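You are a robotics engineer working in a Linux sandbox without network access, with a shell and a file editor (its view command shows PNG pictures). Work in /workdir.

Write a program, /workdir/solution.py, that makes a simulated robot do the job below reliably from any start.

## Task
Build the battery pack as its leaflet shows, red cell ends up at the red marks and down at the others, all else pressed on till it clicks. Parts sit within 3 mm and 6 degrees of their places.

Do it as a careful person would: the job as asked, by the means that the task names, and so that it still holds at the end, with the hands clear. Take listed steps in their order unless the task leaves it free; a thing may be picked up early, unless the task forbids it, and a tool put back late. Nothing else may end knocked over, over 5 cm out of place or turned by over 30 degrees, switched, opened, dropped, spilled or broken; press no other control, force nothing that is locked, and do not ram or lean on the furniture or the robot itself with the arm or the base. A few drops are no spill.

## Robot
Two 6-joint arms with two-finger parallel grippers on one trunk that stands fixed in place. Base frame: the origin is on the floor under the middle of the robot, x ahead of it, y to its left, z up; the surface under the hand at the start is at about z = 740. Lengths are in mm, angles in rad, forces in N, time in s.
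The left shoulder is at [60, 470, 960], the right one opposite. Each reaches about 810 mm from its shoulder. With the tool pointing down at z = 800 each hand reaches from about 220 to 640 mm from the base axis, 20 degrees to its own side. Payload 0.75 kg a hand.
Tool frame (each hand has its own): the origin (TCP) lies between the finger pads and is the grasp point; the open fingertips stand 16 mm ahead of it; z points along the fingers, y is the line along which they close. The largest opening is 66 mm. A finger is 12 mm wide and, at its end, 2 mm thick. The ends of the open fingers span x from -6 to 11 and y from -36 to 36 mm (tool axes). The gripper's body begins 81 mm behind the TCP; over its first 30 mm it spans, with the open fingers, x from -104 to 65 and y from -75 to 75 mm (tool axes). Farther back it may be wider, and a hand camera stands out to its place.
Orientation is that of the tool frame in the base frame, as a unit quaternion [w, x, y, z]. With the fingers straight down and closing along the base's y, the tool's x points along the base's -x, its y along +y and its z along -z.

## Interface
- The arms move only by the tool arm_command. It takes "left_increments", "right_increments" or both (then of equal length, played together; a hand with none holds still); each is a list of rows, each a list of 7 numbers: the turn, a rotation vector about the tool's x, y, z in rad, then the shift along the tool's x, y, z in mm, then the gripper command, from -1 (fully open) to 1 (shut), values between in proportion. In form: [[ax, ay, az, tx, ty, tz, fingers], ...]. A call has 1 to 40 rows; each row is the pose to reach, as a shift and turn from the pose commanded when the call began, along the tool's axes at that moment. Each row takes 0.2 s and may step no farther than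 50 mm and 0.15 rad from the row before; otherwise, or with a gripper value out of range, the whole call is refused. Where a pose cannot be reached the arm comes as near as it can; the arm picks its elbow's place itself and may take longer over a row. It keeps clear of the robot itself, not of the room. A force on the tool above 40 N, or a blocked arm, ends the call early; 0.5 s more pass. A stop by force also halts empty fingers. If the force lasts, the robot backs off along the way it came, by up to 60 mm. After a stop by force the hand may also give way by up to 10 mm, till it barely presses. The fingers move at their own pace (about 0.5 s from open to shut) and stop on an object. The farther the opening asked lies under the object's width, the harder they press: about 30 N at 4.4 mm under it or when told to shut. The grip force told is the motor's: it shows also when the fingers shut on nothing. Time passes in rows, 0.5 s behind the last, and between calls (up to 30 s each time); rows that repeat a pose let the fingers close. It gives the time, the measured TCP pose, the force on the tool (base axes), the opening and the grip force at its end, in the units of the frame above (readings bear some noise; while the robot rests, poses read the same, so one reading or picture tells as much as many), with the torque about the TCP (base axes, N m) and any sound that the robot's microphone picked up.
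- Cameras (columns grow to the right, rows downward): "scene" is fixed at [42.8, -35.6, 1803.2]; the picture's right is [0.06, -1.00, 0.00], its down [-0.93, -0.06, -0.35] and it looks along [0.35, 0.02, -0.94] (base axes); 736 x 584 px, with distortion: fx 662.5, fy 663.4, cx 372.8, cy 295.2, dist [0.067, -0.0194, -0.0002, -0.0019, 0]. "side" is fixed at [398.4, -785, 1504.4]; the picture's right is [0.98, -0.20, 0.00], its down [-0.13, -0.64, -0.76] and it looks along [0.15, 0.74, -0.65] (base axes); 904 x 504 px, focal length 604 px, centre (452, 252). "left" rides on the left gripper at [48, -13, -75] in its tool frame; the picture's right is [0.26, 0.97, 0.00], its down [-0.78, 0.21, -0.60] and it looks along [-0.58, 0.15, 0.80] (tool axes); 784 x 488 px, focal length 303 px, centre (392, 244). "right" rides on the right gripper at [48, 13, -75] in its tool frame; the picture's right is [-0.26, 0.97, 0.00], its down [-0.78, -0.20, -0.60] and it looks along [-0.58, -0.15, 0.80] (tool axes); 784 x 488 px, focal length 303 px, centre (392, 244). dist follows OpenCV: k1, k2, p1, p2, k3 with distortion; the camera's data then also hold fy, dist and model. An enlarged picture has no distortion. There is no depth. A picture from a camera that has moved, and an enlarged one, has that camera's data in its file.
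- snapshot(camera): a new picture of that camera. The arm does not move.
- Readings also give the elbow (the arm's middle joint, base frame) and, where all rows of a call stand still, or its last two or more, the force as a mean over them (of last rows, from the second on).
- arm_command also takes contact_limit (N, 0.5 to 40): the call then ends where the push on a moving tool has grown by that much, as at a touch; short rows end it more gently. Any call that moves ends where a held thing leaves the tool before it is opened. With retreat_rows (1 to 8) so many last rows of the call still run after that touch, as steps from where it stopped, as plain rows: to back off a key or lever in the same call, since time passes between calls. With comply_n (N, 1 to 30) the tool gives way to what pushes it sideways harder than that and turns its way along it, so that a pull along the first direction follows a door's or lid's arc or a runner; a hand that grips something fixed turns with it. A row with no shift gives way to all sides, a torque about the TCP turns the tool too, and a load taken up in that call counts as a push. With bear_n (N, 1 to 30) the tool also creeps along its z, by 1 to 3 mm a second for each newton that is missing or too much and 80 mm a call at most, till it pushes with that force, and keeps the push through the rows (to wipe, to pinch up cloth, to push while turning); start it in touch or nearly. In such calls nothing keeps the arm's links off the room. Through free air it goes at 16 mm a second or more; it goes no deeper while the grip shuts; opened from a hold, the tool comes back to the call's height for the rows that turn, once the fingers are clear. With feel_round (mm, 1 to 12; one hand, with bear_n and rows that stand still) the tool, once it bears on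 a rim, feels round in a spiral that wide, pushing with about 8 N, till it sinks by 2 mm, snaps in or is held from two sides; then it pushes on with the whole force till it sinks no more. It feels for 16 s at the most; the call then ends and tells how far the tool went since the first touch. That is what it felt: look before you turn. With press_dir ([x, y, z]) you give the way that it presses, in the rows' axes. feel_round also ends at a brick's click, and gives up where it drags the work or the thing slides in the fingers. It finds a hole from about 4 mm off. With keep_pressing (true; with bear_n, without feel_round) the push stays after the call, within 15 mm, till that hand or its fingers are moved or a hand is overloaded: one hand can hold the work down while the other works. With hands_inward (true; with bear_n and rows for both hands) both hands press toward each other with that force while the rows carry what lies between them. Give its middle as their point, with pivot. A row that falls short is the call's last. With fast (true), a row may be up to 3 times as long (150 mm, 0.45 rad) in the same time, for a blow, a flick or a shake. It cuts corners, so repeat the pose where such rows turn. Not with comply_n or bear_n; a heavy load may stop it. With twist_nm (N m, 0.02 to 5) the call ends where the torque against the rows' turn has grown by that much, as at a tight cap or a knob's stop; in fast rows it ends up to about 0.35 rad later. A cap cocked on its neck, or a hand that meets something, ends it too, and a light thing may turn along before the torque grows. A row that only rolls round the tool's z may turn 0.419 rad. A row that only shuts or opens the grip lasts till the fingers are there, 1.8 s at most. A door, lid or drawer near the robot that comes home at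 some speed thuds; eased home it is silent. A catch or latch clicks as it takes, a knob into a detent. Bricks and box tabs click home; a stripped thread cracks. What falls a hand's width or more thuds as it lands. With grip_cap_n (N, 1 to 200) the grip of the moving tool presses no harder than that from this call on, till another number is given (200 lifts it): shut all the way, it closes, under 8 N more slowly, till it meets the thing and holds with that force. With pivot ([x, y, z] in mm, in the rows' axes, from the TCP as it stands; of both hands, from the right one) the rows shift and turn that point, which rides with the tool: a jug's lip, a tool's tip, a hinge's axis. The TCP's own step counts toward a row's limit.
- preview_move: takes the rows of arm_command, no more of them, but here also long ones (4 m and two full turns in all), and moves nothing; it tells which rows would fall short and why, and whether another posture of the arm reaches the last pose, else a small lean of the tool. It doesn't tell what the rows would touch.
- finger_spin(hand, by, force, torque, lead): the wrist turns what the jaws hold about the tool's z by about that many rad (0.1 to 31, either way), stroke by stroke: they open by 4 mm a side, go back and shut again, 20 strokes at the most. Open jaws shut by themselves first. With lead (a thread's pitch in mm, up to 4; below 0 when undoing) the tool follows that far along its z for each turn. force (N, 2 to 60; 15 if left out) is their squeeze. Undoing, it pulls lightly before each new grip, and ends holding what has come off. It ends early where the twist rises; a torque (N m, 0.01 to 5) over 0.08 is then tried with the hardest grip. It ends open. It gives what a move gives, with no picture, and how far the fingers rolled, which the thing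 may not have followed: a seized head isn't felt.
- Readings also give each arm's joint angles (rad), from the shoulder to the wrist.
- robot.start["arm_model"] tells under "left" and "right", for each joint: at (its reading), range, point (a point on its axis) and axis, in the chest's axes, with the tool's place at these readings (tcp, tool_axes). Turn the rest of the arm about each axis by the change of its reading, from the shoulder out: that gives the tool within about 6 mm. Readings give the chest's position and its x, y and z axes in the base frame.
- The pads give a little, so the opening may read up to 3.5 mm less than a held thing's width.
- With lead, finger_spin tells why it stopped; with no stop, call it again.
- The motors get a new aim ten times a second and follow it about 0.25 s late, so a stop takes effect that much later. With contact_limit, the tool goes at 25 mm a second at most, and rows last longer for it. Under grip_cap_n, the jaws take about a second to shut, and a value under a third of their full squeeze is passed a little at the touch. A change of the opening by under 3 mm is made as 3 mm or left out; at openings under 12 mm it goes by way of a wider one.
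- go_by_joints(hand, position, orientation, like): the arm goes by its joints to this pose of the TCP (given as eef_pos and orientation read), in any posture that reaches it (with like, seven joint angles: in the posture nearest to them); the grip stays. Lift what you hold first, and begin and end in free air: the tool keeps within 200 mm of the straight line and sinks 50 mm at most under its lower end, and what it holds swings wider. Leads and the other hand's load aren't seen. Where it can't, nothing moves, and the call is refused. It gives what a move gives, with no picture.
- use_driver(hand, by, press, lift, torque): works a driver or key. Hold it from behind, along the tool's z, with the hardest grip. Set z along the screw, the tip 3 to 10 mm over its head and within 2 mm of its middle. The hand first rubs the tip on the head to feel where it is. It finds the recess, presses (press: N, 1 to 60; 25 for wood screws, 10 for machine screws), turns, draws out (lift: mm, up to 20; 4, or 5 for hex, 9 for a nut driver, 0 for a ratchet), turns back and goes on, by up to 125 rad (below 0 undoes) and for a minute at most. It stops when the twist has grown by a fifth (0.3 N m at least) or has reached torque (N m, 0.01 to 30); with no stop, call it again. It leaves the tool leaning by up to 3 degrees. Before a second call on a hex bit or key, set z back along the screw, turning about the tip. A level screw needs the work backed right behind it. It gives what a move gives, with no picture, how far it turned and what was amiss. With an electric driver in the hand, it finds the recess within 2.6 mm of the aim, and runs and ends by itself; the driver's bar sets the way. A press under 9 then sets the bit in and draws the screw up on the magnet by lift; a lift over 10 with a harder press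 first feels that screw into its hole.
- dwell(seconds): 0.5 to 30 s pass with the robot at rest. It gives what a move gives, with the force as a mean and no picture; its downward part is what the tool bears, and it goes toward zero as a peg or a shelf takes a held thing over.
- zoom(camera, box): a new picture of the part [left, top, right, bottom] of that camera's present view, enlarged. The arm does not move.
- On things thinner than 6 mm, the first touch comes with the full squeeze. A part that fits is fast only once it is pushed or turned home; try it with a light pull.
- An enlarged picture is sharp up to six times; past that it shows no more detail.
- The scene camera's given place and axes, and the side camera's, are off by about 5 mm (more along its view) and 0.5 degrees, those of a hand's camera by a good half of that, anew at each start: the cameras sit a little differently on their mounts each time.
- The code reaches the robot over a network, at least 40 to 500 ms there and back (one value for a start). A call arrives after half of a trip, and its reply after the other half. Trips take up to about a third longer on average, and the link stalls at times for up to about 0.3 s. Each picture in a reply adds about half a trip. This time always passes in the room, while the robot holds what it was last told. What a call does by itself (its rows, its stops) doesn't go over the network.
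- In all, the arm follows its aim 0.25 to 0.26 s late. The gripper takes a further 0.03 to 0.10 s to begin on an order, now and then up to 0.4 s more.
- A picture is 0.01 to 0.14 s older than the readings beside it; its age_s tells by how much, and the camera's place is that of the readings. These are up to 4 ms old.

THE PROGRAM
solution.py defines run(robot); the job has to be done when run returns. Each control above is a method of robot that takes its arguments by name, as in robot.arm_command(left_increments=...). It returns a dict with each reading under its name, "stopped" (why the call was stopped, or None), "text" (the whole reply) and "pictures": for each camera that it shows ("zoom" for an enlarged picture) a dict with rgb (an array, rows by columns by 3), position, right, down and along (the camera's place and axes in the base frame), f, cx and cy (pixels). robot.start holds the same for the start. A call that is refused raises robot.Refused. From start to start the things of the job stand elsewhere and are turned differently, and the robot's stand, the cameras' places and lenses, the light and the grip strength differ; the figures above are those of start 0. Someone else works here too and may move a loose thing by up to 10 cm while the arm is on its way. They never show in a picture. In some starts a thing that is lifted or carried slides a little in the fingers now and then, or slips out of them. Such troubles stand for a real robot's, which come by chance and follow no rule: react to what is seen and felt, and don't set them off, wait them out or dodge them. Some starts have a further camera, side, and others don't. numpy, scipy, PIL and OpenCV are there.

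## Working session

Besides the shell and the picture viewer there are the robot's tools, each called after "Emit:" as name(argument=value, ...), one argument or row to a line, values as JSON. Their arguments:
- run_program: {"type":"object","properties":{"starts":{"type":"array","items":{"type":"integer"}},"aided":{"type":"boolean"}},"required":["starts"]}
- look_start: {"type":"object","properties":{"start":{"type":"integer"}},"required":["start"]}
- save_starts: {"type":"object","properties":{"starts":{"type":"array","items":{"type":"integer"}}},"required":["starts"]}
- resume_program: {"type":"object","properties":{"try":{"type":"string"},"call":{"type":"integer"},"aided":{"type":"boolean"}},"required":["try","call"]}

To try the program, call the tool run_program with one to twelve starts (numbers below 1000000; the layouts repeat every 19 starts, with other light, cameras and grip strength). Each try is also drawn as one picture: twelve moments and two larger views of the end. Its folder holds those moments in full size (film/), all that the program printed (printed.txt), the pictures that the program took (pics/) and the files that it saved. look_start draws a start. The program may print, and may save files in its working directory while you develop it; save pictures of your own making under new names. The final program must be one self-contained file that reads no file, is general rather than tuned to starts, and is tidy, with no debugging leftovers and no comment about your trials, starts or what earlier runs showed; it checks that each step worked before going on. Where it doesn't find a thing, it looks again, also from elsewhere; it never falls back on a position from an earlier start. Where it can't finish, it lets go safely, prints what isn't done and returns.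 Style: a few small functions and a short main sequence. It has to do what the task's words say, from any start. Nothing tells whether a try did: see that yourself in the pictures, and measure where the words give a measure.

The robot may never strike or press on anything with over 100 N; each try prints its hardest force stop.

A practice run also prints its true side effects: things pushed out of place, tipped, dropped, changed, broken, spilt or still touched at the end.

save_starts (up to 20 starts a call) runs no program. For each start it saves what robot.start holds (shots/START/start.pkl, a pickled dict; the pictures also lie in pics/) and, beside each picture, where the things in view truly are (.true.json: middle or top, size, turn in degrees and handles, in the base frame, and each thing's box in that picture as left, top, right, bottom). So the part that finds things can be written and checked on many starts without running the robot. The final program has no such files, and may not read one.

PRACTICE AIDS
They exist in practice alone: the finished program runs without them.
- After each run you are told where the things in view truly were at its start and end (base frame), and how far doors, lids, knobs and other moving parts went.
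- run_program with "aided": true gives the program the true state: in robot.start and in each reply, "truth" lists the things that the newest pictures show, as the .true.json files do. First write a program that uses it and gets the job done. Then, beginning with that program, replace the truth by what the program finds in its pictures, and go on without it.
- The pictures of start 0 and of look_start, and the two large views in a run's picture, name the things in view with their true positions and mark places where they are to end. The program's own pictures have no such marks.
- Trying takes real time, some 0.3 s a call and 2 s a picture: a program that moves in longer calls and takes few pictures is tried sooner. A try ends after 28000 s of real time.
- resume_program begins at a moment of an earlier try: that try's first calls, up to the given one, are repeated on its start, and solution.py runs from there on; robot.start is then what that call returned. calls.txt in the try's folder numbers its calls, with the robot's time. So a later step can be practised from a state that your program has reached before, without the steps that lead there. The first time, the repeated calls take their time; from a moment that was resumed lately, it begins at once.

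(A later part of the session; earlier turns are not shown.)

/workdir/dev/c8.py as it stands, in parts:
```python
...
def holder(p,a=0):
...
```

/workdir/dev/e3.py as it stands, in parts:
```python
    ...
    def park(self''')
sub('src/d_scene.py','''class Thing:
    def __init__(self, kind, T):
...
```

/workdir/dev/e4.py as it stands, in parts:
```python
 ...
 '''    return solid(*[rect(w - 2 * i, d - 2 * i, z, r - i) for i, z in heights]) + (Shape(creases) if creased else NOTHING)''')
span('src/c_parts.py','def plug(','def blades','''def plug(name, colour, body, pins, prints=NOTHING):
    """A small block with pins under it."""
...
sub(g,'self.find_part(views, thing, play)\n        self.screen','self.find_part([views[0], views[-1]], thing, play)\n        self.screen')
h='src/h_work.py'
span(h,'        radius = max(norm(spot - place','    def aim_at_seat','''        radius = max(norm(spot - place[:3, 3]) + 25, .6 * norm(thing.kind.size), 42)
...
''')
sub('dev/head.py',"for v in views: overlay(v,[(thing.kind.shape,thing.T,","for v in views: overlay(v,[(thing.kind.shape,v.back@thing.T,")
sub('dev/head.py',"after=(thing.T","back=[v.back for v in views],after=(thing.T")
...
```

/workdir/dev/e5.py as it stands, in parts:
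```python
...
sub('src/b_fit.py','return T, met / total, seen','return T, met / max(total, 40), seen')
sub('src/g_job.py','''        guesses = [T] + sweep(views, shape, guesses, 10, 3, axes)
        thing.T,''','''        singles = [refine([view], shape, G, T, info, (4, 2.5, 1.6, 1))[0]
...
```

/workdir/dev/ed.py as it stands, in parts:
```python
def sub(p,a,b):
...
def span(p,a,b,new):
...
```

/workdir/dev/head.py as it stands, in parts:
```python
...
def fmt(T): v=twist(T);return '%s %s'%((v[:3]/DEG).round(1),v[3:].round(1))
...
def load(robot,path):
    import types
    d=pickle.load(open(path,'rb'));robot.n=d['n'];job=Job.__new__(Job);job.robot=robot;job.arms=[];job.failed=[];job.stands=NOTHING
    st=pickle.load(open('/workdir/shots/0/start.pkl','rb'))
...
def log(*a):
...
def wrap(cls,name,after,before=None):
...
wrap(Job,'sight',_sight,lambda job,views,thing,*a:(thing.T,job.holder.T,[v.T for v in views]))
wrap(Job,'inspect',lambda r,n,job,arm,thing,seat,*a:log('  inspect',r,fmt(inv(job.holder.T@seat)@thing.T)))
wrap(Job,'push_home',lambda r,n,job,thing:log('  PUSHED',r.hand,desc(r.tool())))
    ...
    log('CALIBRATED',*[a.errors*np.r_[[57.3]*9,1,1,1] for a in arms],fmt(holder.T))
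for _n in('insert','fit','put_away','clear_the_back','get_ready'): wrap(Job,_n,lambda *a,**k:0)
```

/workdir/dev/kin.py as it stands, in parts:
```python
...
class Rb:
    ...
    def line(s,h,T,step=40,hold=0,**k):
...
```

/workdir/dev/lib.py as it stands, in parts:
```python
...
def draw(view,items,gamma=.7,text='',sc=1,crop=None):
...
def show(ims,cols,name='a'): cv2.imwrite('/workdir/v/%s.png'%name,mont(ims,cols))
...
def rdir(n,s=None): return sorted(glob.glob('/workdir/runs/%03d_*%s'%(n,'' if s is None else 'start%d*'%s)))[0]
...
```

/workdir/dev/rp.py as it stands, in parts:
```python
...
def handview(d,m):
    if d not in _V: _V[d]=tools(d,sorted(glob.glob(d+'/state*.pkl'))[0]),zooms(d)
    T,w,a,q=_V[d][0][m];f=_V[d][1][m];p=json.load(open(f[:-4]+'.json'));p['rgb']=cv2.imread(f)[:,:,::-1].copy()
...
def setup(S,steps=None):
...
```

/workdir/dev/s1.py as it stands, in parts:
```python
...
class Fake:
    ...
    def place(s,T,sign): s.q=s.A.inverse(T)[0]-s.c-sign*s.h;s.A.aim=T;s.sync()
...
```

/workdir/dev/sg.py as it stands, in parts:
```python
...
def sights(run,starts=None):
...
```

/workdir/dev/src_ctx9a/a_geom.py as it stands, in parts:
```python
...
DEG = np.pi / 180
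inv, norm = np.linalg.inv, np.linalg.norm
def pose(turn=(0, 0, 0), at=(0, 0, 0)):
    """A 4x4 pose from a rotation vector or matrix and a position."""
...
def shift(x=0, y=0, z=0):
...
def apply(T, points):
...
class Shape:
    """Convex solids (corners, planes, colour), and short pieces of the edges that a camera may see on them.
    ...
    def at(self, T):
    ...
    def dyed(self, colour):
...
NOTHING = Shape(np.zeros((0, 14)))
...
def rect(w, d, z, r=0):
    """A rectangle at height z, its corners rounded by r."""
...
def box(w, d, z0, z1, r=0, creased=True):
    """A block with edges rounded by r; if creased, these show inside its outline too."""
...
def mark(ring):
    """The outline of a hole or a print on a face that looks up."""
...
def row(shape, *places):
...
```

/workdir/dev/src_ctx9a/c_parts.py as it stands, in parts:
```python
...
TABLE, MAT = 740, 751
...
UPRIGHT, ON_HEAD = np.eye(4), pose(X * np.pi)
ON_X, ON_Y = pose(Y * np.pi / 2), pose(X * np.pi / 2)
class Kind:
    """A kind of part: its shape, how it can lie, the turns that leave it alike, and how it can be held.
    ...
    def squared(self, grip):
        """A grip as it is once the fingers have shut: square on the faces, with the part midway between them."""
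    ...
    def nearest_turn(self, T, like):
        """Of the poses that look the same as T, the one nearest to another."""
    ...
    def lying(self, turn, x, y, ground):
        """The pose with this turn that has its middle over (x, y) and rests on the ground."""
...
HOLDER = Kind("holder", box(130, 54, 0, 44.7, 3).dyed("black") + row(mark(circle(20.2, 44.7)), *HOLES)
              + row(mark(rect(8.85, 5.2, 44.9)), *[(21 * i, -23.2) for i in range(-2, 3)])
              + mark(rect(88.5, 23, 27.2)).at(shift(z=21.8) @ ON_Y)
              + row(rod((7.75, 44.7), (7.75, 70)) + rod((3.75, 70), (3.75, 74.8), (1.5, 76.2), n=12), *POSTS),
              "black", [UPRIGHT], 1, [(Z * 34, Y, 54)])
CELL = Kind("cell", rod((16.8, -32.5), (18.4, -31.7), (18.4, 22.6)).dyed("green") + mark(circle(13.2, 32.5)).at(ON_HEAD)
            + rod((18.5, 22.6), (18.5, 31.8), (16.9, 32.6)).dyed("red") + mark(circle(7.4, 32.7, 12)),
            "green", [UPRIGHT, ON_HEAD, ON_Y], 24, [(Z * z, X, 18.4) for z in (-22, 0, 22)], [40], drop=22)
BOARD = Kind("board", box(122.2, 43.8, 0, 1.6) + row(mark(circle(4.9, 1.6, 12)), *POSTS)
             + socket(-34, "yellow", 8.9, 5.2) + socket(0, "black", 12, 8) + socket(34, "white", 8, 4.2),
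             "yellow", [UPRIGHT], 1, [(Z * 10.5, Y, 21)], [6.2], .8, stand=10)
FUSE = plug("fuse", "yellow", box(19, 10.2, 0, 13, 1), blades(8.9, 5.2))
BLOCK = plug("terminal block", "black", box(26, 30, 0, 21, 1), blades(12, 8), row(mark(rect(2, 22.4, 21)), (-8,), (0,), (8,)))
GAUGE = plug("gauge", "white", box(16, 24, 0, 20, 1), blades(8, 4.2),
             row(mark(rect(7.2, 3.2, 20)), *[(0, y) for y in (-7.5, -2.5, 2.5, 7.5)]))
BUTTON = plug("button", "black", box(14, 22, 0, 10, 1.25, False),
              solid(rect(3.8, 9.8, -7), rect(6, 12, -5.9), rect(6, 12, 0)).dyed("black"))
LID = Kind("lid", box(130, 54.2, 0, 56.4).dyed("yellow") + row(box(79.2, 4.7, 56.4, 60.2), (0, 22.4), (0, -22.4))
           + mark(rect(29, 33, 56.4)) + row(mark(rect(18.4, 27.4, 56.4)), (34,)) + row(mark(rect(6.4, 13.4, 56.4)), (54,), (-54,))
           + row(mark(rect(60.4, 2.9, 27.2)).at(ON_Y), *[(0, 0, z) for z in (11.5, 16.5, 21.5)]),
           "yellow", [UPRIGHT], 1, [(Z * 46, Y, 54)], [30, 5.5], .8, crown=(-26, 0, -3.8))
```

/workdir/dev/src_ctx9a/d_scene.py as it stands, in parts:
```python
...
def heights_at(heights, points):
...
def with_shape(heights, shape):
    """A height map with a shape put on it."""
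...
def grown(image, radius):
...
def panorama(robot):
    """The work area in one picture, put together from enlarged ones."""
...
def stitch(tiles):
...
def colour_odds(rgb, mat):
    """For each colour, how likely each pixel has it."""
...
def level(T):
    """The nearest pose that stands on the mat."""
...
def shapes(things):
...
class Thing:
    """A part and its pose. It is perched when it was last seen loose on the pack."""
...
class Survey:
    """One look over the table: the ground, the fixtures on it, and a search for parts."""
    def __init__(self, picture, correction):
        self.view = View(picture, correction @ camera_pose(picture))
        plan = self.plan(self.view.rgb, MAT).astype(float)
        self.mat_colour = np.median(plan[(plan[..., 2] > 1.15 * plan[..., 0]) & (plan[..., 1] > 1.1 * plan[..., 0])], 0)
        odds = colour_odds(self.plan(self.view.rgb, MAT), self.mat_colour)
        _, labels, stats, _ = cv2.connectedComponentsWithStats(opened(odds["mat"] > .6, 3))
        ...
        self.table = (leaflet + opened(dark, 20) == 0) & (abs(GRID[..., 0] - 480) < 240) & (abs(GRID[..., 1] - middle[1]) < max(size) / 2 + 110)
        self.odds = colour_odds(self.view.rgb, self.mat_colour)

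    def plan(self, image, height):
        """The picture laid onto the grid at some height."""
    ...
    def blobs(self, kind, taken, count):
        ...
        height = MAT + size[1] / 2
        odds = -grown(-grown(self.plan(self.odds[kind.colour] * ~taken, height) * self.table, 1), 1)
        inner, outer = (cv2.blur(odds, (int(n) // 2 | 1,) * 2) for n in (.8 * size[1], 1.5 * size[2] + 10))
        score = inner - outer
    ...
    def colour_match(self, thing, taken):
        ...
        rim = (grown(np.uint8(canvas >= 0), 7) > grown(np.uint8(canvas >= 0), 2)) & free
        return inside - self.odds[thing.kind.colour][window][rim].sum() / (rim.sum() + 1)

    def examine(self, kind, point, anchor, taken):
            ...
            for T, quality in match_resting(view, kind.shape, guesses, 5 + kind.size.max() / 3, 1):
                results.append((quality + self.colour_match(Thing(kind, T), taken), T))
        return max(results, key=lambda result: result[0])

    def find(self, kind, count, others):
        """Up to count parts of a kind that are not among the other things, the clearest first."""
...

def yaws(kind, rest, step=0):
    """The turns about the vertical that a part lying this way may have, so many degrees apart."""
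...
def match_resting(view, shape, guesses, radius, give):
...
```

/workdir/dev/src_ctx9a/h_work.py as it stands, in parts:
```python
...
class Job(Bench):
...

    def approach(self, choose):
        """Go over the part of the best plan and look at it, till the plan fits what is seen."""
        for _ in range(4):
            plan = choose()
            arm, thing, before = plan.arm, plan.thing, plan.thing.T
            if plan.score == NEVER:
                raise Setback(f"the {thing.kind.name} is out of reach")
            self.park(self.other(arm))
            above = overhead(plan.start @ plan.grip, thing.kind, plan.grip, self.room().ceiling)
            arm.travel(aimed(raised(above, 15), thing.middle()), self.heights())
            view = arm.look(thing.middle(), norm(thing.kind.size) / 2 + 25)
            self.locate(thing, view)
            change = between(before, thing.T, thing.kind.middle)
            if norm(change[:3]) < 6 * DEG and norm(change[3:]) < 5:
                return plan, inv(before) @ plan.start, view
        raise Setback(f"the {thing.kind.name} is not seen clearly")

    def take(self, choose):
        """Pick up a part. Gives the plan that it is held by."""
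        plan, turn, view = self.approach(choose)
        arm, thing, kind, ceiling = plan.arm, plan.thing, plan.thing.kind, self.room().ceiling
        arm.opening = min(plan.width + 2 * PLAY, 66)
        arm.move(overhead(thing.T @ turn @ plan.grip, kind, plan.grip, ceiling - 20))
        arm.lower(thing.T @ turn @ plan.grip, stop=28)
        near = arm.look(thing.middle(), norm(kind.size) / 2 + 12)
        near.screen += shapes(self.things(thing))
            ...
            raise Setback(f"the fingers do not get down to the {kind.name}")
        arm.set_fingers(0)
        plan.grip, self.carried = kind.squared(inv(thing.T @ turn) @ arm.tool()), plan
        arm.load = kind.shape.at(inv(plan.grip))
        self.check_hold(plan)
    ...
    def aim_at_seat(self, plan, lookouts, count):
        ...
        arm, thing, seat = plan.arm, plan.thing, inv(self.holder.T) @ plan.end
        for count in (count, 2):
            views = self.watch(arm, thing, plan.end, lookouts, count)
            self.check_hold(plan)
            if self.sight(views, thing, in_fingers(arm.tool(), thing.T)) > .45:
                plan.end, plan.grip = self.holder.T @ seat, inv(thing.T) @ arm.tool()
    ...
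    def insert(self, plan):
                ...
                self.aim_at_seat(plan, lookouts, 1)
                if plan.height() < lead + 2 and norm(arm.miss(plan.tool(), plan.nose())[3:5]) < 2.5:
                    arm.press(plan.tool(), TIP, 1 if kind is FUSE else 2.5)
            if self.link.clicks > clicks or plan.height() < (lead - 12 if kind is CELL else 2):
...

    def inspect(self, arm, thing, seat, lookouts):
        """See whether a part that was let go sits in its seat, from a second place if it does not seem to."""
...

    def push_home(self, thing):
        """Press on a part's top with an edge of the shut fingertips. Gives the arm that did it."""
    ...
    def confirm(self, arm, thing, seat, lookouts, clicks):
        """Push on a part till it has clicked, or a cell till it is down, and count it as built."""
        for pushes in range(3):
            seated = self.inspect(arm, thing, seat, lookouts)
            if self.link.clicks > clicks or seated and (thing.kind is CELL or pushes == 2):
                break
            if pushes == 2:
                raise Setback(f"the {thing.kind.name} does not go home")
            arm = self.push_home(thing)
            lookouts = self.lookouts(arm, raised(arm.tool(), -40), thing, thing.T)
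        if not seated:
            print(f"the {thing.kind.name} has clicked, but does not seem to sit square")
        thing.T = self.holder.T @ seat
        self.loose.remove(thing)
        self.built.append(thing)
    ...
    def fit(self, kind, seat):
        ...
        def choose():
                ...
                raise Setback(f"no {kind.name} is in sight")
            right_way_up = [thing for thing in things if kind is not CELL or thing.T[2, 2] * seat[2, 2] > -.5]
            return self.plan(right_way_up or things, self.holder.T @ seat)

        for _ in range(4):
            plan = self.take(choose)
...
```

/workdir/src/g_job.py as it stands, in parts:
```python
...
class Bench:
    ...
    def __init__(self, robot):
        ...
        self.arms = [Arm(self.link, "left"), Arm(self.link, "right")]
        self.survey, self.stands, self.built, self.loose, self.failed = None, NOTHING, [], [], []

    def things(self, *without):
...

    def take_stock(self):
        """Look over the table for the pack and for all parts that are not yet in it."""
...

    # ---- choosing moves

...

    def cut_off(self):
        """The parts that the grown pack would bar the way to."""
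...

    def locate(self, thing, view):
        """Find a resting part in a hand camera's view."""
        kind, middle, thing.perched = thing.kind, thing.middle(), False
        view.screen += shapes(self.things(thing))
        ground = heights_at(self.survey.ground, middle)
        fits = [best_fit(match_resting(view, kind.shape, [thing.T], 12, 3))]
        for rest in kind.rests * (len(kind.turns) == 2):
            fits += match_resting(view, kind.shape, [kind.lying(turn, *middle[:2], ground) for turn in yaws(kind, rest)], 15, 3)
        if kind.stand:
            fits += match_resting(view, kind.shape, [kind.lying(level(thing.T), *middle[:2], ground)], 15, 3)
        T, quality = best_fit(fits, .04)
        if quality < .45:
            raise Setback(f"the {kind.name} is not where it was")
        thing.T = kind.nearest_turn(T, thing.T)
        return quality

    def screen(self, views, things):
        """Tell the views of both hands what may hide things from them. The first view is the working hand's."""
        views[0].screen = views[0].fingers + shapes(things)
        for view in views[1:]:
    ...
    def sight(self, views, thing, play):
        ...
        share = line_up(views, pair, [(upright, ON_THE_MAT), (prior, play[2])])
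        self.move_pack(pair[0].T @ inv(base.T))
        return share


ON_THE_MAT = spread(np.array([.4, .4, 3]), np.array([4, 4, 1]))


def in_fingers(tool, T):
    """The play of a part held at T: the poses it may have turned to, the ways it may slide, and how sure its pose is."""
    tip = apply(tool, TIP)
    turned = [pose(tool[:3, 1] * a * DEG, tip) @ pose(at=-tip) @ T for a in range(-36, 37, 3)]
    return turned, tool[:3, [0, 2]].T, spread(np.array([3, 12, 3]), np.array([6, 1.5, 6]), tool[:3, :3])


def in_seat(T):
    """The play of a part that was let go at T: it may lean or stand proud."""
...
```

```bash
cd /workdir/dev && cat > u8.py <<'E'
from rp import *
ROOF = (row(lib.box(130, 10.6, 53.4, 56.4), (0, 21.8), (0, -21.8)) + row(lib.box(40, 4, 53.4, 56.4), (35, 15.7), (35, -15.7))
        + row(lib.box(50, 54, 53.4, 56.4), (-39.5,), (68.2,)) + lib.box(10.3, 54, 53.4, 56.4).at(shift(19.65)))
PR={BLOCK:row(lib.mark(rect(2, 22.4, 21)), (-8,), (0,), (8,)),GAUGE:row(lib.mark(rect(7.2, 3.2, 20)), *[(0, y) for y in (-7.5, -2.5, 2.5, 7.5)])}
ims=[]
for run,ss,steps in((30,[39,47],None),(29,[35,50],STEPS[:1]+STEPS[10:])):
 for S in sights(run,ss):
  if S['kind']!='lid' or len(S['args'][0][0])<12: continue
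  h=(inv(S['after'][1])@S['after'][0])[2,3]-44.3
  if h>25: continue
  job,vs,th=setup(S,steps);q=job.sight(vs,th,*S['args']);v=vs[0];v.screen=v.fingers+ROOF.at(th.T);line='%d %d h%.0f lid%s'%(S['s'],S['m'],h,apply(inv(job.holder.T),apply(th.T,[17,0,56]))[:2]-[17,0]);it=[]
  for p in job.built:
    if p.kind in PR:
      for shape in (p.kind.shape,PR[p.kind]):
        info=spread(np.array([.3,.3,2]),np.array([2,2,.1]))
        T,sh,_=best_fit(refine([v],shape,G,p.T,info) for G in [p.T]+sweep([v],shape,[p.T],4,2));line+=' %.2f%s'%(sh,(job.holder.T[:3,:3].T@(T[:3,3]-p.T[:3,3]))[:2].round(1))
      line+=' |';it.append((shape,T))
  print(line);c=apply(job.holder.T,[14,0,100]);ims.append(draw(v,it,.6,'%d'%S['m'],3.6/v.scale(c),(c,125)))
show(ims,6)
E
timeout 400 python u8.py
```

```text
39 1359 h14 lid[-0.63  2.24] 0.77[0.1 2.5] 0.94[0. 3.] | 0.79[1.3 2.7] 0.81[1.2 2.7] |
39 1366 h5 lid[-1.28 -1.53] 0.86[-1.2  0.3] 0.92[-1.2  0.3] | 0.82[0.1 0.1] 0.88[0.  0.1] |
47 1065 h14 lid[-0.13 -0.55] 0.85[0.6 0.8] 0.88[0.6 1.1] | 0.68[0.7 2.5] 0.88[0.5 2.5] |
47 1073 h4 lid[-0.2   0.81] 0.89[0.6 0.8] 0.90[0.5 1.1] | 0.75[0.6 2.6] 0.87[0.4 2.6] |
47 1093 h16 lid[-0.77  0.22] 0.74[ 0.7 -0.1] 0.85[0.7 0.1] | 0.72[0.8 2.3] 0.86[0.5 2.4] |
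47 1102 h3 lid[ 3.15 -0.94] 0.84[ 4.  -1.2] 0.94[ 4.  -1.2] | 0.78[3.6 0.8] 0.91[3.5 0.8] |
47 1109 h15 lid[-1.21 -0.48] 0.72[ 0.2 -0.3] 0.87[ 0.2 -0.6] | 0.74[0.2 2.2] 0.88[-0.1  2.2] |
47 1120 h4 lid[-0.73  0.87] 0.86[ 0.5 -0.9] 0.87[ 0.5 -0.5] | 0.74[0.5 2.4] 0.88[0.3 2.3] |
47 1141 h12 lid[-1.48 -0.46] 0.78[-0.  -0.5] 0.84[ 0.  -0.6] | 0.67[0.3 1.9] 0.87[0.  1.9] |
47 1150 h4 lid[ 0.56 -0.73] 0.82[ 1.1 -1. ] 0.91[ 1.  -1.2] | 0.77[1.  1.1] 0.92[0.8 1.1] |
35 509 h13 lid[-0.61 -1.07] 0.72[-0.2 -0.8] 0.84[-0.3 -0.7] | 0.78[ 1.  -0.6] 0.82[ 0.8 -0.5] |
35 514 h5 lid[-0.06 -2.34] 0.83[-0.4 -1. ] 0.97[-0.4 -1. ] | 0.82[ 0.1 -1.3] 0.86[-0.  -1.3] |
35 521 h15 lid[-14.83   2.1 ] 0.58[-0.   2.6] 0.94[1.9 1.9] | 0.38[-1.7  3. ] 0.33[-1.7  0.2] |
35 526 h16 lid[-13.18   1.38] 0.51[1.7 3.1] 0.82[-4.3  1.1] | 0.50[4.  2.4] 0.35[-0.2  2.7] |
35 632 h13 lid[-0.53 -1.1 ] 0.79[-0.5  0.1] 0.85[-0.5  0.4] | 0.78[0.7 0.7] 0.79[0.6 0.7] |
35 640 h2 lid[-0.54  0.17] 0.88[-0.3  0.2] 0.96[-0.4  0.2] | 0.91[ 0.3 -0.4] 0.89[ 0.2 -0.4] |
50 493 h12 lid[ 0.68 -0.47] 0.71[0.3 0.3] 0.83[0.2 0.6] | 0.76[1.2 0.3] 0.77[1.1 0.4] |
50 498 h11 lid[0.65 0.32] 0.68[0.3 0.9] 0.69[0.2 1.6] | 0.69[1.7 1.4] 0.74[1.4 1.5] |
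50 508 h3 lid[-3.9  -7.75] 0.89[-4.  -4.9] 0.95[-4.  -4.9] | 0.71[-3.3 -2.6] 0.70[-3.2  2.4] |
50 515 h15 lid[-0.13  1.23] 0.71[0.2 1.1] 0.85[0.2 1. ] | 0.74[1.1 1.1] 0.68[ 0.8 -3.9] |
50 520 h16 lid[-0.32  1.22] 0.67[0.5 0. ] 0.87[0.5 0.5] | 0.72[1.5 0.4] 0.80[1.2 0.4] |
50 615 h13 lid[0.3  0.27] 0.70[0.4 0. ] 0.82[0.2 0.3] | 0.72[1.2 0.2] 0.76[1.  0.3] |
50 620 h12 lid[0.28 1.61] 0.68[0.4 1.1] 0.76[0.2 1.6] | 0.63[1.5 1.6] 0.72[1.2 1.6] |
50 631 h1 lid[-0.3  1. ] 0.79[-0.3  0.4] 0.94[-0.3  0.4] | 0.84[0.1 0.6] 0.83[0.  0.6] |
```

View /workdir/v/a.png

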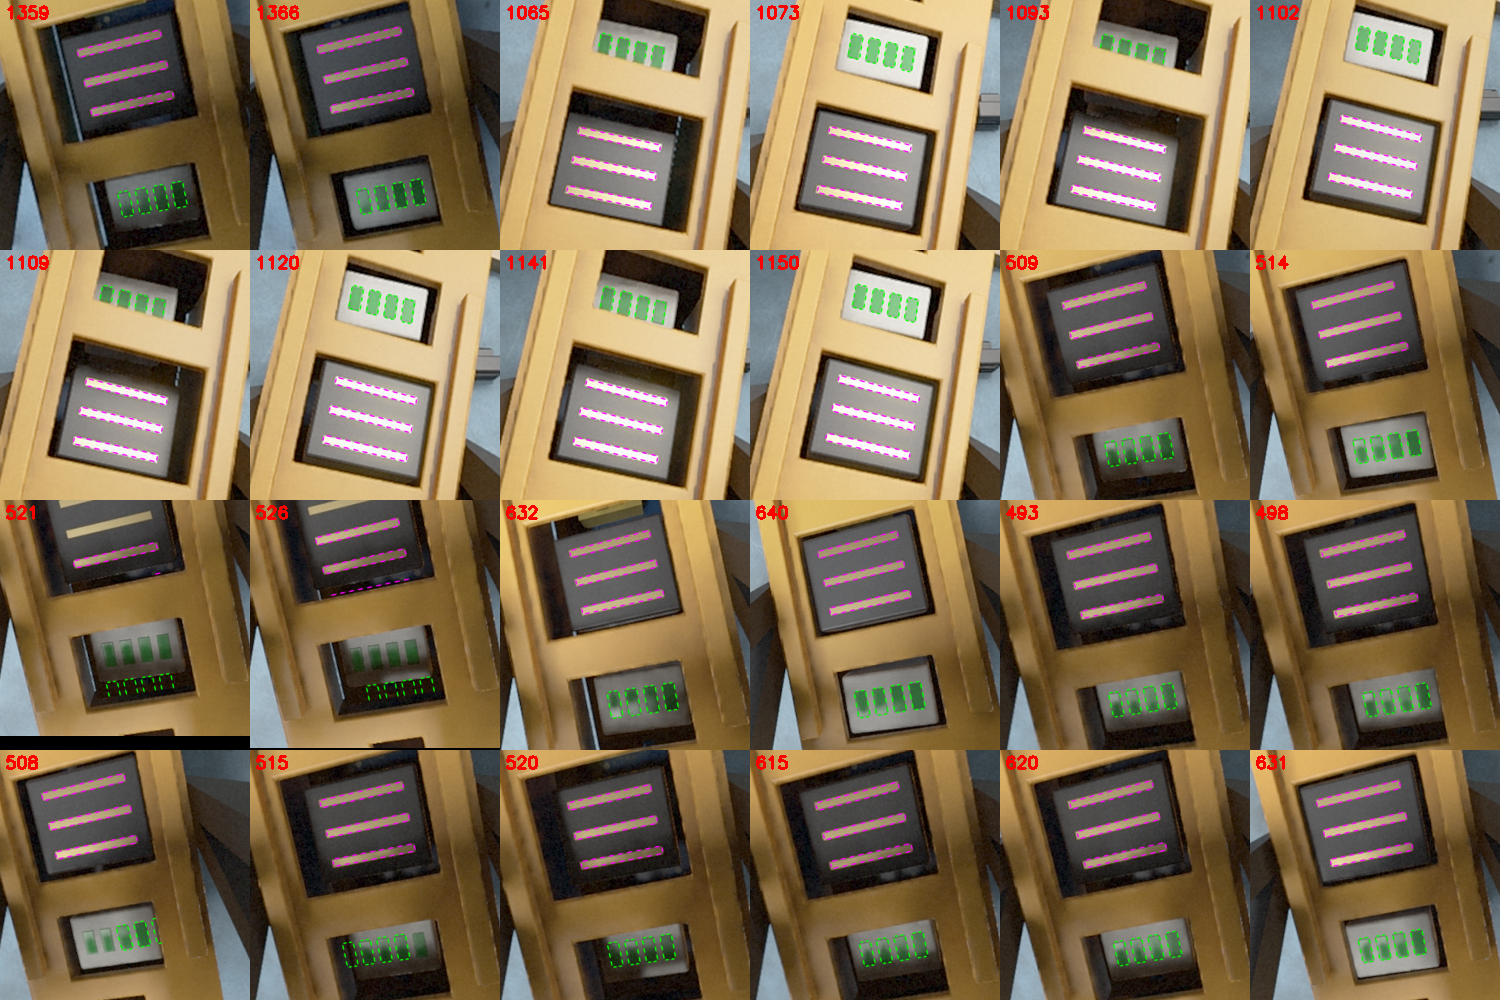

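```bash
cd /workdir/dev && cat > e6.py <<'E'
from ed import *
# lid with windows
span('src/c_parts.py','LID = Kind("lid"','"yellow", [UPRIGHT], 1, [(Z * 46, Y, 54)], [30, 5.5], .8, crown=(-26, 0, -3.8))','''ROUND_WINDOWS = (row(box(130, 10.6, 0, 56.4), (0, 21.8), (0, -21.8)) + box(50.5, 33, 0, 56.4).at(shift(-39.75))
                 + box(10.3, 33, 0, 56.4).at(shift(19.65)) + box(21.8, 33, 0, 56.4).at(shift(54.1)))
LID = Kind("lid", Shape(box(130, 54.2, 0, 56.4).edges, ROUND_WINDOWS.solids).dyed("yellow")
           + row(box(79.2, 4.7, 56.4, 60.2), (0, 22.4), (0, -22.4))
           + mark(rect(29, 33, 56.4)) + row(mark(rect(18.4, 27.4, 56.4)), (34,)) + row(mark(rect(6.4, 13.4, 56.4)), (54,), (-54,))
           + row(mark(rect(60.4, 2.9, 27.2)).at(ON_Y), *[(0, 0, z) for z in (11.5, 16.5, 21.5)]),
           "yellow", [UPRIGHT], 1, [(Z * 46, Y, 54)], [30, 5.5, 1], .8, crown=(-26, 0, -3.8))
LID.merits += ((LID.grips @ [48, 0, -75, 1])[:, 2] - 130).clip(None, 0) / 20  # the hand's camera has to see into the windows''')
E
cat ed.py; grep -n "crown=" ../src/c_parts.py
```

```text
def sub(p,a,b):
    p='/workdir/'+p;s=open(p).read();assert s.count(a)==1,(p,a,s.count(a));open(p,'w').write(s.replace(a,b))
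def span(p,a,b,new):
    p='/workdir/'+p;s=open(p).read();assert s.count(a)==1,(p,a,s.count(a));i=s.index(a);j=s.index(b,i+1) if b else len(s);open(p,'w').write(s[:i]+new+s[j:])
18:    def __init__(self, name, shape, colour, rests, turns=1, pinches=(), gates=(), leeway=1, drop=0, stand=0, crown=(0, 0, 0)):
109:           "yellow", [UPRIGHT], 1, [(Z * 46, Y, 54)], [30, 5.5], .8, crown=(-26, 0, -3.8))
```

```bash
cd /workdir/dev && cat > e6.py <<'E'
from ed import *
span('src/c_parts.py','LID = Kind("lid"',None,'''ROUND_WINDOWS = (row(box(130, 10.6, 0, 56.4), (0, 21.8), (0, -21.8)) + box(50.5, 33, 0, 56.4).at(shift(-39.75))
                 + box(10.3, 33, 0, 56.4).at(shift(19.65)) + box(21.8, 33, 0, 56.4).at(shift(54.1)))
LID = Kind("lid", Shape(box(130, 54.2, 0, 56.4).edges, ROUND_WINDOWS.solids).dyed("yellow")
           + row(box(79.2, 4.7, 56.4, 60.2), (0, 22.4), (0, -22.4))
           + mark(rect(29, 33, 56.4)) + row(mark(rect(18.4, 27.4, 56.4)), (34,)) + row(mark(rect(6.4, 13.4, 56.4)), (54,), (-54,))
           + row(mark(rect(60.4, 2.9, 27.2)).at(ON_Y), *[(0, 0, z) for z in (11.5, 16.5, 21.5)]),
           "yellow", [UPRIGHT], 1, [(Z * 46, Y, 54)], [30, 5.5, 1], .8, crown=(-26, 0, -3.8))
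LID.merits += ((LID.grips @ [48, 0, -75, 1])[:, 2] - 130).clip(None, 0) / 20  # the hand's camera has to see into the windows
PARTS = LID, BOARD, CELL, BLOCK, FUSE, GAUGE, BUTTON
''')
p='src/d_scene.py'
sub(p,'''        self.view = View(picture, correction @ camera_pose(picture))
        plan = self.plan(self.view.rgb, MAT).astype(float)
        self.mat_colour = np.median(plan[(plan[..., 2] > 1.15 * plan[..., 0]) & (plan[..., 1] > 1.1 * plan[..., 0])], 0)
''','''        self.see(View(picture, correction @ camera_pose(picture)))
''')
sub(p,'''        self.odds = colour_odds(self.view.rgb, self.mat_colour)

''','''
    def see(self, view):
        """Search in this view from now on."""
        self.view, self.cover, plan = view, view.screen, self.plan(view.rgb, MAT, view).astype(float)
        self.mat_colour = np.median(plan[(plan[..., 2] > 1.15 * plan[..., 0]) & (plan[..., 1] > 1.1 * plan[..., 0])], 0)
        self.odds = colour_odds(view.rgb, self.mat_colour)

'''.replace('self.view, self.cover, plan = view, view.screen, self.plan(view.rgb, MAT, view).astype(float)','self.view, self.cover = view, view.screen\n        plan = self.plan(view.rgb, MAT).astype(float)'))
sub(p,'''        odds = -grown(-grown(self.plan(self.odds[kind.colour] * ~taken, height) * self.table, 1), 1)
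''','''        tint = self.odds[kind.colour] + self.odds["red"] * (kind is CELL)
        odds = -grown(-grown(self.plan(tint * ~taken, height) * self.table, 1), 1)
''')
sub(p,'''        return inside - self.odds[thing.kind.colour][window][rim].sum() / (rim.sum() + 1)''','''        return max(inside - self.odds[thing.kind.colour][window][rim].sum() / (rim.sum() + 1), 0)''')
sub(p,'''results.append((quality + self.colour_match(Thing(kind, T), taken), T))''','''results.append((2 * np.sqrt(quality * self.colour_match(Thing(kind, T), taken)), T))''')
span(p,'    def find(self, kind, count, others):','def yaws','''    def find(self, kind, count, others, doubts=()):
        """Up to count parts of a kind that are not among the other things, the clearest first.

        Doubts are places where a closer look has shown nothing.
        """
        found, known = [], {}
        while len(found) < count:
            there = shapes(others + found)
            self.view.screen, filled = self.cover + there, with_shape(0 * self.ground, there)
            taken = grown(self.view.paint(self.view.screen), 3) >= 0
            points, anchor = self.blobs(kind, taken, 8)
            best, thing = .65, None
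            for point in map(tuple, points):
                if point not in known:
                    known[point] = self.examine(kind, np.array(point), anchor, taken)
                score, T = known[point]
                score -= .3 * any(norm(apply(T, kind.middle) - place) < 15 for place in doubts)
                if score > best and not heights_at(filled, apply(T, .6 * kind.corners + .4 * kind.middle)).any():
                    best, thing = score, Thing(kind, T)
                if best > 1.2:
                    break
            if not thing:
                break
            found.append(thing)
            known = {point: result for point, result in known.items() if norm(point - thing.middle()) > 60}
        return found


''')
open('/workdir/'+p,'a').write('''

def match_leaning(view, thing):
    """Fit guesses for a part that leans on something: a small one may be turned any way."""
    kind, middle = thing.kind, thing.middle()
    count, share = (2000, 1) if kind.size.max() < 70 else (200, .08)
    guesses = [pose(turn, middle) @ pose(at=-middle) @ thing.T for turn in share * Rotation.random(count, 0).as_rotvec()]
    return [refine([view], kind.shape, T, T, spread(15, 8), (4, 2.5, 1.6, 1, .6, .4))[:2]
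            for T in sweep([view], kind.shape, guesses, 15, count // 40)]
''')
p='src/g_job.py'
sub(p,'''        self.survey, self.stands, self.built, self.loose, self.failed = None, NOTHING, [], [], []
''','''        self.survey, self.stands, self.built, self.loose = None, NOTHING, [], []
        self.failed, self.doubts = [], []  # tool poses that did not work, and places where a part was not found
''')
span(p,'    def take_stock(self):','    # ---- choosing moves','''    def missing(self, kind):
        return sum(step[0] is kind for step in STEPS) - sum(thing.kind is kind for thing in self.things())

    def search(self):
        """Look for the missing parts in the survey's view. Tells whether all are found."""
        for kind in PARTS:
            self.loose += self.survey.find(kind, self.missing(kind), self.things(), self.doubts)
        return not any(map(self.missing, PARTS))

    def search_by_hand(self):
        for arm in self.arms:
            for x in (480, 630, 330):
                spot = np.array([x, 170 * arm.side, MAT])
                arm.travel(facing(spot, 0, (x - 300) / 10 * DEG, 0, 200), np.maximum(self.heights(), HIGH_GROUND))
                self.survey.see(arm.look(spot, 115))
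                if self.search():
                    return self.park(arm)
            self.park(arm)

    def take_stock(self):
        """Look over the table for the pack and for all parts that are not yet in it."""
        self.survey = Survey(panorama(self.robot), self.correction)
        self.survey.fixed = with_shape(self.survey.fixed, self.stands)
        self.level_pack()
        pack, T = self.pack(), self.holder.T
        view = self.survey.view.around(self.holder.middle(), 200)
        turned = [T @ pose(Z * a * DEG) for a in range(-45, 46, 5)]
        here, there = (best_fit(match_resting(view, pack, guesses, radius, 1)) for guesses, radius in (([T], 5), (turned, 120)))
        if there[1] > here[1] + .1:
            self.move_pack(level(there[0]) @ inv(self.holder.T))
        before, self.loose = self.loose, [thing for thing in self.loose if thing.perched]
        if not self.search():
            self.search_by_hand()
        heights = self.heights()
        for thing in before:  # what is missing may lie on the pack, if it was last over it
            if self.missing(thing.kind) and not thing.perched and norm((thing.middle() - self.holder.middle())[:2]) < 65:
                thing.T = raised(thing.T, -max(clearance(thing.T[None], thing.kind.corners, heights)[0], 0))
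                self.loose.append(thing)

''')
sub(p,'''    def cut_off(self):''','''    def make_way(self, thing):
        """The moves that take away something that bars the way to a part."""
        return [relay(other, self.room(other), self.barred(thing)) for other in self.blockers(thing) if other is not self.holder]

    def cut_off(self):''')
span(p,'    def locate(self, thing, view):','    def screen(self','''    def locate(self, thing, view):
        """Find a part in a hand camera's view: as it lay, lying otherwise, or leaning. Tells how well it fits."""
        kind, middle = thing.kind, thing.middle()
        view.screen += shapes(self.things(thing))
        ground = heights_at(self.survey.ground, middle)
        fits = [best_fit(fit for T in [thing.T] + [thing.T @ pose(Z * np.pi)] * (kind is LID)
                         for fit in match_resting(view, kind.shape, [T], 12, 3))]
        for rest in kind.rests * (len(kind.turns) == 2):
            fits += match_resting(view, kind.shape, [kind.lying(turn, *middle[:2], ground) for turn in yaws(kind, rest)], 15, 3)
        if kind.stand:
            fits += match_resting(view, kind.shape, [kind.lying(level(thing.T), *middle[:2], ground)], 15, 3)
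        if best_fit(fits)[1] < (.45 if kind is CELL else .58):
            fits += [(T, quality - .07) for T, quality in match_leaning(view, thing)]
        T, quality = best_fit(fits, .04)
        if quality > .45:
            thing.T = kind.nearest_turn(T, thing.T)
        return quality

''')
sub(p,'''        self.move_pack(pair[0].T @ inv(base.T))
        return share
''','''        self.move_pack(pair[0].T @ inv(base.T))
        if thing.kind is LID and thing.T[2, 3] < MAT + 70:
            self.find_plugs(views[0], thing)
        return share

    def find_plugs(self, view, lid):
        """Take the pack to be where the lid's windows show the plugs, as these have to pass through them."""
        view.screen, offsets = view.fingers + lid.shape(), []
        info = spread(np.array([.3, .3, 2]), np.array([2, 2, .1]))
        for plug in (thing for thing in self.built if thing.kind in (BLOCK, GAUGE)):
            guesses = [plug.T] + sweep([view], plug.kind.shape, [plug.T], 6, 2)
            T, quality, _ = best_fit(refine([view], plug.kind.shape, G, plug.T, info) for G in guesses)
            offsets += [T[:2, 3] - plug.T[:2, 3]] * int(quality > .58)
        self.move_pack(shift(*np.mean(offsets or [(0, 0)], 0)))
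''')
p='src/h_work.py'
span(p,'    def approach(self, choose):','    def take(self','''    def approach(self, choose):
        """Go over the part of the best plan and look at it, till the plan fits what is seen."""
        for _ in range(4):
            plan = choose()
            arm, thing, before, middle = plan.arm, plan.thing, plan.thing.T, plan.thing.middle()
            above = aimed(raised(overhead(plan.start @ plan.grip, thing.kind, plan.grip, self.room().ceiling), 15), middle)
            if plan.score == NEVER:
                arm = self.arms[int(middle[1] < 0)]
                above = facing(middle, arm.heading(middle), 35 * DEG, 0, 170)
            self.park(self.other(arm))
            arm.travel(above, self.heights())
            view = arm.look(middle, norm(thing.kind.size) / 2 + 25)
            if self.locate(thing, view) <= .45:
                thing.perched = False
                self.failed.append(plan.start @ plan.grip)
                self.doubts.append(middle)
                raise Setback(f"the {thing.kind.name} is not where it was")
            change = between(before, thing.T, thing.kind.middle)
            if norm(change[:3]) < 6 * DEG and norm(change[3:]) < 5:
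                if plan.score == NEVER:
                    raise Setback(f"the {thing.kind.name} is out of reach")
                return plan, inv(before) @ plan.start, view
        raise Setback(f"the {thing.kind.name} is not seen clearly")

''')
sub(p,'''        arm.set_fingers(0)
        plan.grip, self.carried = kind.squared(inv(thing.T @ turn) @ arm.tool()), plan
''','''        arm.set_fingers(0)
        plan.grip, self.carried, thing.perched = kind.squared(inv(thing.T @ turn) @ arm.tool()), plan, False
''')
sub(p,'''        for count in (count, 2):
            views = self.watch(arm, thing, plan.end, lookouts, count)
            self.check_hold(plan)
            if self.sight(views, thing, in_fingers(arm.tool(), thing.T)) > .45:''','''        for count, enough in ((count, .45), (2, .33)):
            views = self.watch(arm, thing, plan.end, lookouts, count)
            self.check_hold(plan)
            if self.sight(views, thing, in_fingers(arm.tool(), thing.T)) > enough:''')
sub(p,'''[3:5]) < 2.5:
''','''[3:5]) < (1.6 if kind is LID else 2.5):
''')
span(p,'    def inspect(self','    def push_home','''    def inspect(self, arm, thing, seat, lookouts, clicked):
        """See how far a part that was let go is off its seat, from a second place if it does not seem to be in it."""
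        for count, enough in ((1, .4), (2, .25 if clicked else .4)):
            thing.T = place = self.holder.T @ seat
            thing.perched = self.sight(self.watch(arm, thing, place, lookouts, count), thing, in_seat(place)) > enough
            off = between(self.holder.T @ seat, thing.T, thing.kind.middle)
            if thing.perched and norm(off[:2]) < 5 * DEG and norm(off[3:]) < 2.2:
                return off
            arm.travel(aimed(raised(arm.tool(), 40), place[:3, 3]), self.heights())
        if not thing.perched or norm(off[:2]) > 15 * DEG or norm(off[3:5]) > 4:
            raise Setback(f"the {thing.kind.name} is not in its place")
        return off

''')
span(p,'        for pushes in range(3):','        thing.T = self.holder.T @ seat\n        self.loose.remove','''        for pushes in range(3):
            clicked = self.link.clicks > clicks
            off = self.inspect(arm, thing, seat, lookouts, clicked)
            if off[5] < 2.2 and (clicked or thing.kind is CELL) or pushes == 2 and (clicked or off[5] < 1.2):
                break
            if pushes == 2:
                raise Setback(f"the {thing.kind.name} does not go home")
            arm = self.push_home(thing)
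            lookouts = self.lookouts(arm, raised(arm.tool(), -40), thing, thing.T)
        if norm(off[:3] * [1, 1, thing.kind is not CELL]) > 6 * DEG or norm(off[3:]) > 3:
            print(f"the {thing.kind.name} is in, but does not seem to sit square")
''')
sub(p,'''            right_way_up = [thing for thing in things if kind is not CELL or thing.T[2, 2] * seat[2, 2] > -.5]
            return self.plan(right_way_up or things, self.holder.T @ seat)

        for _ in range(4):''','''            handy = ([thing for thing in things if thing.perched] or
                     [thing for thing in things if kind is not CELL or thing.T[2, 2] * seat[2, 2] > -.5] or things)
            plan = self.plan(handy, self.holder.T @ seat)
            return plan if plan.score > NEVER else max([plan] + self.make_way(plan.thing), key=lambda plan: plan.score)

        for _ in range(6):''')
p='dev/head.py'
sub(p,"log('  inspect',r,fmt(","log('  inspect',fmt(")
sub(p,"job.failed=[];","job.failed=[];job.doubts=[];")
sub(p,"for _n in('insert'","wrap(Job,'search_by_hand',lambda r,n,job:log('SEARCHED',[job.missing(k) for k in PARTS]),lambda job:log('SEARCH',[job.missing(k) for k in PARTS]))\nwrap(Job,'find_plugs',lambda r,T,job,view,lid:log('  plugs',(job.holder.T-T)[:2,3],'lid',fmt(inv(job.holder.T@STEPS[-3][1])@lid.T)),lambda job,view,lid:job.holder.T)\nfor _n in('insert'")
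E
python e6.py && cat > t3.py <<'E'
from sv import *
from tr import truth
from st1 import pano
def check(name,p,lay,corr=np.eye(4),full=True):
    t=time.time();S=Survey(p,corr);things=[];line=name;sc={}
    ex=S.examine
    def spy(*a):
        r=ex(*a);sc[r[1].tobytes()]=r[0];return r
    S.examine=spy
    for kind,n in((HOLDER,1),(LID,1),(BOARD,1),(CELL,10),(BLOCK,1),(FUSE,1),(GAUGE,1),(BUTTON,2)):
        f=S.find(kind,n+(kind is not HOLDER),things);things+=f[:n];s=[sc[x.T.tobytes()] for x in f]
        line+=' %s%s %.2f%s'%(kind.name[:2],'' if len(f)>=n else 'MISSING',min(s[:n] or [0]),'(%.2f)'%s[n] if len(s)>n else '')
    T=truth(lay);b=[t for t in T if 'board' in t['name']][0]['centre'];d=things[0].T[:3,3]-(514,b[1]+190,751)
    for t in T:
        c=[x for x in things if x.kind.name.split()[-1]==t['name'].split()[-1]]
        if not c: continue
        x=min(c,key=lambda x:norm(x.middle()-d-t['centre']));e=x.middle()-d-t['centre'];tilt=np.degrees(np.arccos(x.T[2,2].clip(-1,1)))
        yaw=np.degrees(np.arctan2(x.T[1,0],x.T[0,0]))
        if norm(e)>12 or abs(tilt-t['tilt'])>10 or (t['tilt']==0 and x.kind is not CELL and abs((yaw-t['yaw']+10)%(360/len(x.kind.turns))-10)>5): line+=' | %s %.0f t%d'%(t['name'].split()[-1],norm(e),tilt)
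    print(line[:220],flush=True)
for a in sys.argv[1:]:
    if ':' in a:
        run,s=map(int,a.split(':'));n=min(int(f.split('state')[1][:-4]) for f in glob.glob(rdir(run,s)+'/state*.pkl'));check(a,pano(run,s,n)[0],s%19)
    else: check(a,stitch(tiles(int(a))),int(a)%19)
E
export OMP_NUM_THREADS=1 OPENBLAS_NUM_THREADS=1; timeout 550 python t3.py $(seq 19 31) > o1 2>&1 & timeout 550 python t3.py 30:38 30:39 30:41 30:47 29:50 29:56 $(seq 32 37) > o2 2>&1; wait; cat o1 o2
```

```text
19 ho 1.56 li 1.46 bo 1.42 ce 1.13 te 1.39(0.66) fu 1.55 ga 1.26(0.92) bu 1.32(0.76) | gauge 15 t90
20 ho 1.46 li 1.39 bo 1.40(0.94) ce 1.11 te 1.23 fu 1.53 ga 1.50(0.96) bu 1.21(0.69)
21 ho 1.53 li 1.43 bo 1.47 ce 1.10 te 1.49(0.71) fu 1.61 ga 1.67(0.92) bu 1.37(0.89)
22 ho 1.51 li 1.30 bo 1.43(0.82) ce 1.05 te 1.12 fu 1.71 ga 0.89(0.87) bu 1.38(0.86) | gauge 2 t89
23 ho 1.55 li 1.38 bo 1.46 ce 1.10 te 1.23(0.68) fu 1.63 ga 1.55(0.92) bu 1.49(0.91) | lid 2 t0
24 ho 1.49 li 1.48 bo 1.47 ce 1.19 te 1.46 fu 1.61 ga 0.88(0.83) bu 1.37(0.69) | gauge 14 t179
25 ho 1.49 li 1.52 bo 1.46 ce 1.01 te 1.35(0.65) fu 1.57 ga 1.50(0.76) bu 1.52(1.15)
26 ho 1.47 li 1.46 bo 1.49 ce 1.07 te 1.49(0.77) fu 1.67 ga 1.39(0.91) bu 1.45(0.95)
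27 ho 1.52 li 1.55 bo 1.45 ce 1.12 te 1.42(0.67) fu 1.36 ga 1.52(0.94) bu 1.36(0.92)
28 ho 1.53 li 1.27 bo 1.41 ce 1.04 te 1.28(0.69) fu 0.93 ga 1.62(0.85) bu 1.38(0.89)
29 ho 1.52 li 1.38 bo 1.48 ce 1.11 te 1.48(0.70) fu 1.44 ga 1.49(0.97) bu 1.39(0.73) | lid 3 t0
30:38 ho 1.59 li 1.38 bo 1.46 ce 0.88 te 1.40 fu 1.58(0.69) ga 1.54(1.04) bu 1.30(0.76)
30:39 ho 1.49 li 1.50 bo 1.42 ce 1.17 te 1.36 fu 1.59 ga 1.57(0.78) bu 1.39(0.71)
30:41 ho 1.48 li 1.49 bo 1.48 ce 1.07 te 1.25 fu 1.60 ga 0.98(0.96) bu 1.38(0.76) | gauge 5 t89
30:47 ho 1.53 li 1.43 bo 1.47 ce 1.14 te 1.36(0.72) fu 1.54(0.69) ga 1.51(0.92) bu 1.42(0.67) | cell 14 t0
29:50 ho 1.58 li 1.25 bo 1.44 ce 1.03 te 1.41(0.74) fu 1.44 ga 1.53(0.93) bu 1.26(0.94) | lid 6 t0
29:56 ho 1.51 li 1.43 bo 1.48 ce 1.02 te 1.53 fu 1.63 ga 1.34(0.83) bu 1.47(0.74)
32 ho 1.52 li 1.35 bo 1.52 ce 1.06 te 1.50(0.70) fu 1.77 ga 1.58(0.97) bu 1.43(0.74) | button 7 t0
33 ho 1.58 li 1.36 bo 1.55 ce 1.04 te 1.45(0.65) fu 1.66 ga 1.50(0.87) bu 1.44(0.90)
34 ho 1.54 li 1.43 bo 1.46 ce 1.05 te 1.49(0.68) fu 1.49 ga 1.35(0.95) bu 1.14(0.96) | gauge 5 t178
35 ho 1.53 li 1.32 bo 1.47 ce 1.17 te 1.31(0.69) fu 1.63 ga 1.72(0.79) bu 1.42(0.81) | lid 7 t0
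36 ho 1.50 li 1.43 bo 1.53 ce 0.98 te 1.42(0.80) fu 1.55 ga 1.45(0.98) bu 1.46(0.93)
37 ho 1.49 li 1.43 bo 1.53 ce 1.02 te 1.56 fu 1.69 ga 1.31(0.78) bu 1.47(0.72)
```

```bash
cd /workdir/dev && cat > e7.py <<'E'
from ed import *
p='src/d_scene.py'
sub(p,'def find(self, kind, count, others, doubts=()):','def find(self, kind, count, others, doubts=(), least=.8):')
sub(p,'best, thing = .65, None','best, thing = least, None')
sub(p,'score -= .3 * any(norm(','score -= .2 * sum(norm(')
sub(p,'''> 60}
        return found''','''> 60}
        self.view.screen = self.cover
        return found''')
p='src/g_job.py'
sub(p,'def search(self):','def search(self, least=.8):')
sub(p,'self.things(), self.doubts)','self.things(), self.doubts, least)')
span(p,'    def search_by_hand(self):','    def take_stock','''    def search_by_hand(self):
        """Look for the missing parts with the hands' cameras; failing that, make do with what the scene hints at."""
        scene = self.survey.view
        for arm in self.arms:
            for x in (480, 630, 330):
                spot = np.array([x, 170 * arm.side, MAT])
                arm.travel(facing(spot, 0, (x - 300) / 10 * DEG, 0, 200), np.maximum(self.heights(), HIGH_GROUND))
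                self.survey.see(arm.look(spot, 115))
                if self.search():
                    return self.park(arm)
            self.park(arm)
        self.survey.see(scene)
        self.search(.55)

''')
sub(p,'''        heights = self.heights()
        for thing in before:  # what is missing may lie on the pack, if it was last over it
            if self.missing(thing.kind) and not thing.perched and norm((thing.middle() - self.holder.middle())[:2]) < 65:
                thing.T = raised(thing.T, -max(clearance(thing.T[None], thing.kind.corners, heights)[0], 0))
                self.loose.append(thing)
''','')
sub(p,'''        if not self.search():
            self.search_by_hand()
''','''        self.search()
        heights = self.heights()
        for thing in before:  # what is missing may lie on the pack, if it was last over it
            if self.missing(thing.kind) and not thing.perched and norm((thing.middle() - self.holder.middle())[:2]) < 65:
                thing.T = raised(thing.T, -max(clearance(thing.T[None], thing.kind.corners, heights)[0], 0))
                if all(norm(thing.middle() - place) > 15 for place in self.doubts):
                    self.loose.append(thing)
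        if any(map(self.missing, PARTS)):
            self.search_by_hand()
''')
E
python e7.py; cat p7.py; export OMP_NUM_THREADS=1 OPENBLAS_NUM_THREADS=1; timeout 300 python p7.py 19 24 | cut -c1-400
```

```text
from p1 import *
import io,contextlib
class Sim(Job):
    line=''
    def take(s,choose):
        p=choose()
        if p.score==NEVER: raise Setback('never '+p.thing.kind.name)
        return p
    def lay_down(s,p): s.line+=' %s%s%.1f(%d,%d)'%(p.thing.kind.name[:2],p.arm.hand[0].upper(),p.score,*p.end[:2,3]);p.thing.T=p.end
    def insert(s,p):
        p.arm.link.reply=dict(p.arm.link.reply,**{p.arm.hand+'_width':p.width});L=s.lookouts(p.arm,p.tool(),p.thing,p.end);h=[np.degrees(np.arctan2(T[1,2],T[0,2])) for T in L]
        if p.score<2.5: s.line+=' %s%s%.1f'%(p.thing.kind.name[:2],p.arm.hand[0].upper(),p.score)+('[%d,%d]'%tuple(h) if abs(h[0]-h[1])<30 else '')
        p.thing.T=p.end;s.loose.remove(p.thing);s.built.append(p.thing)
for s in map(int,sys.argv[1:]):
    job=world(s);job.__class__=Sim;job.site=job.holder.T;job.failed=[];t0=time.time()
    try:
        job.clear_the_back();job.line+=' |'
        for kind,seat in STEPS: job.fit(kind,seat)
    except Setback as e: job.line+=' FAIL %s'%e
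    print('%d:'%(s%19),job.line,'(%.0fs)'%(time.time()-t0),flush=True)
0:  hoR4.8(386,-112) fuR2.2(407,56) hoR6.8(512,-30) | ceL1.1(361,187) gaL0.5(391,58) (16s)
5:  | gaL3.5(403,-4) buR3.6(397,-170) (5s)
```

```bash
cd /workdir && bash mk.sh x0
```

```text
(no output)
```

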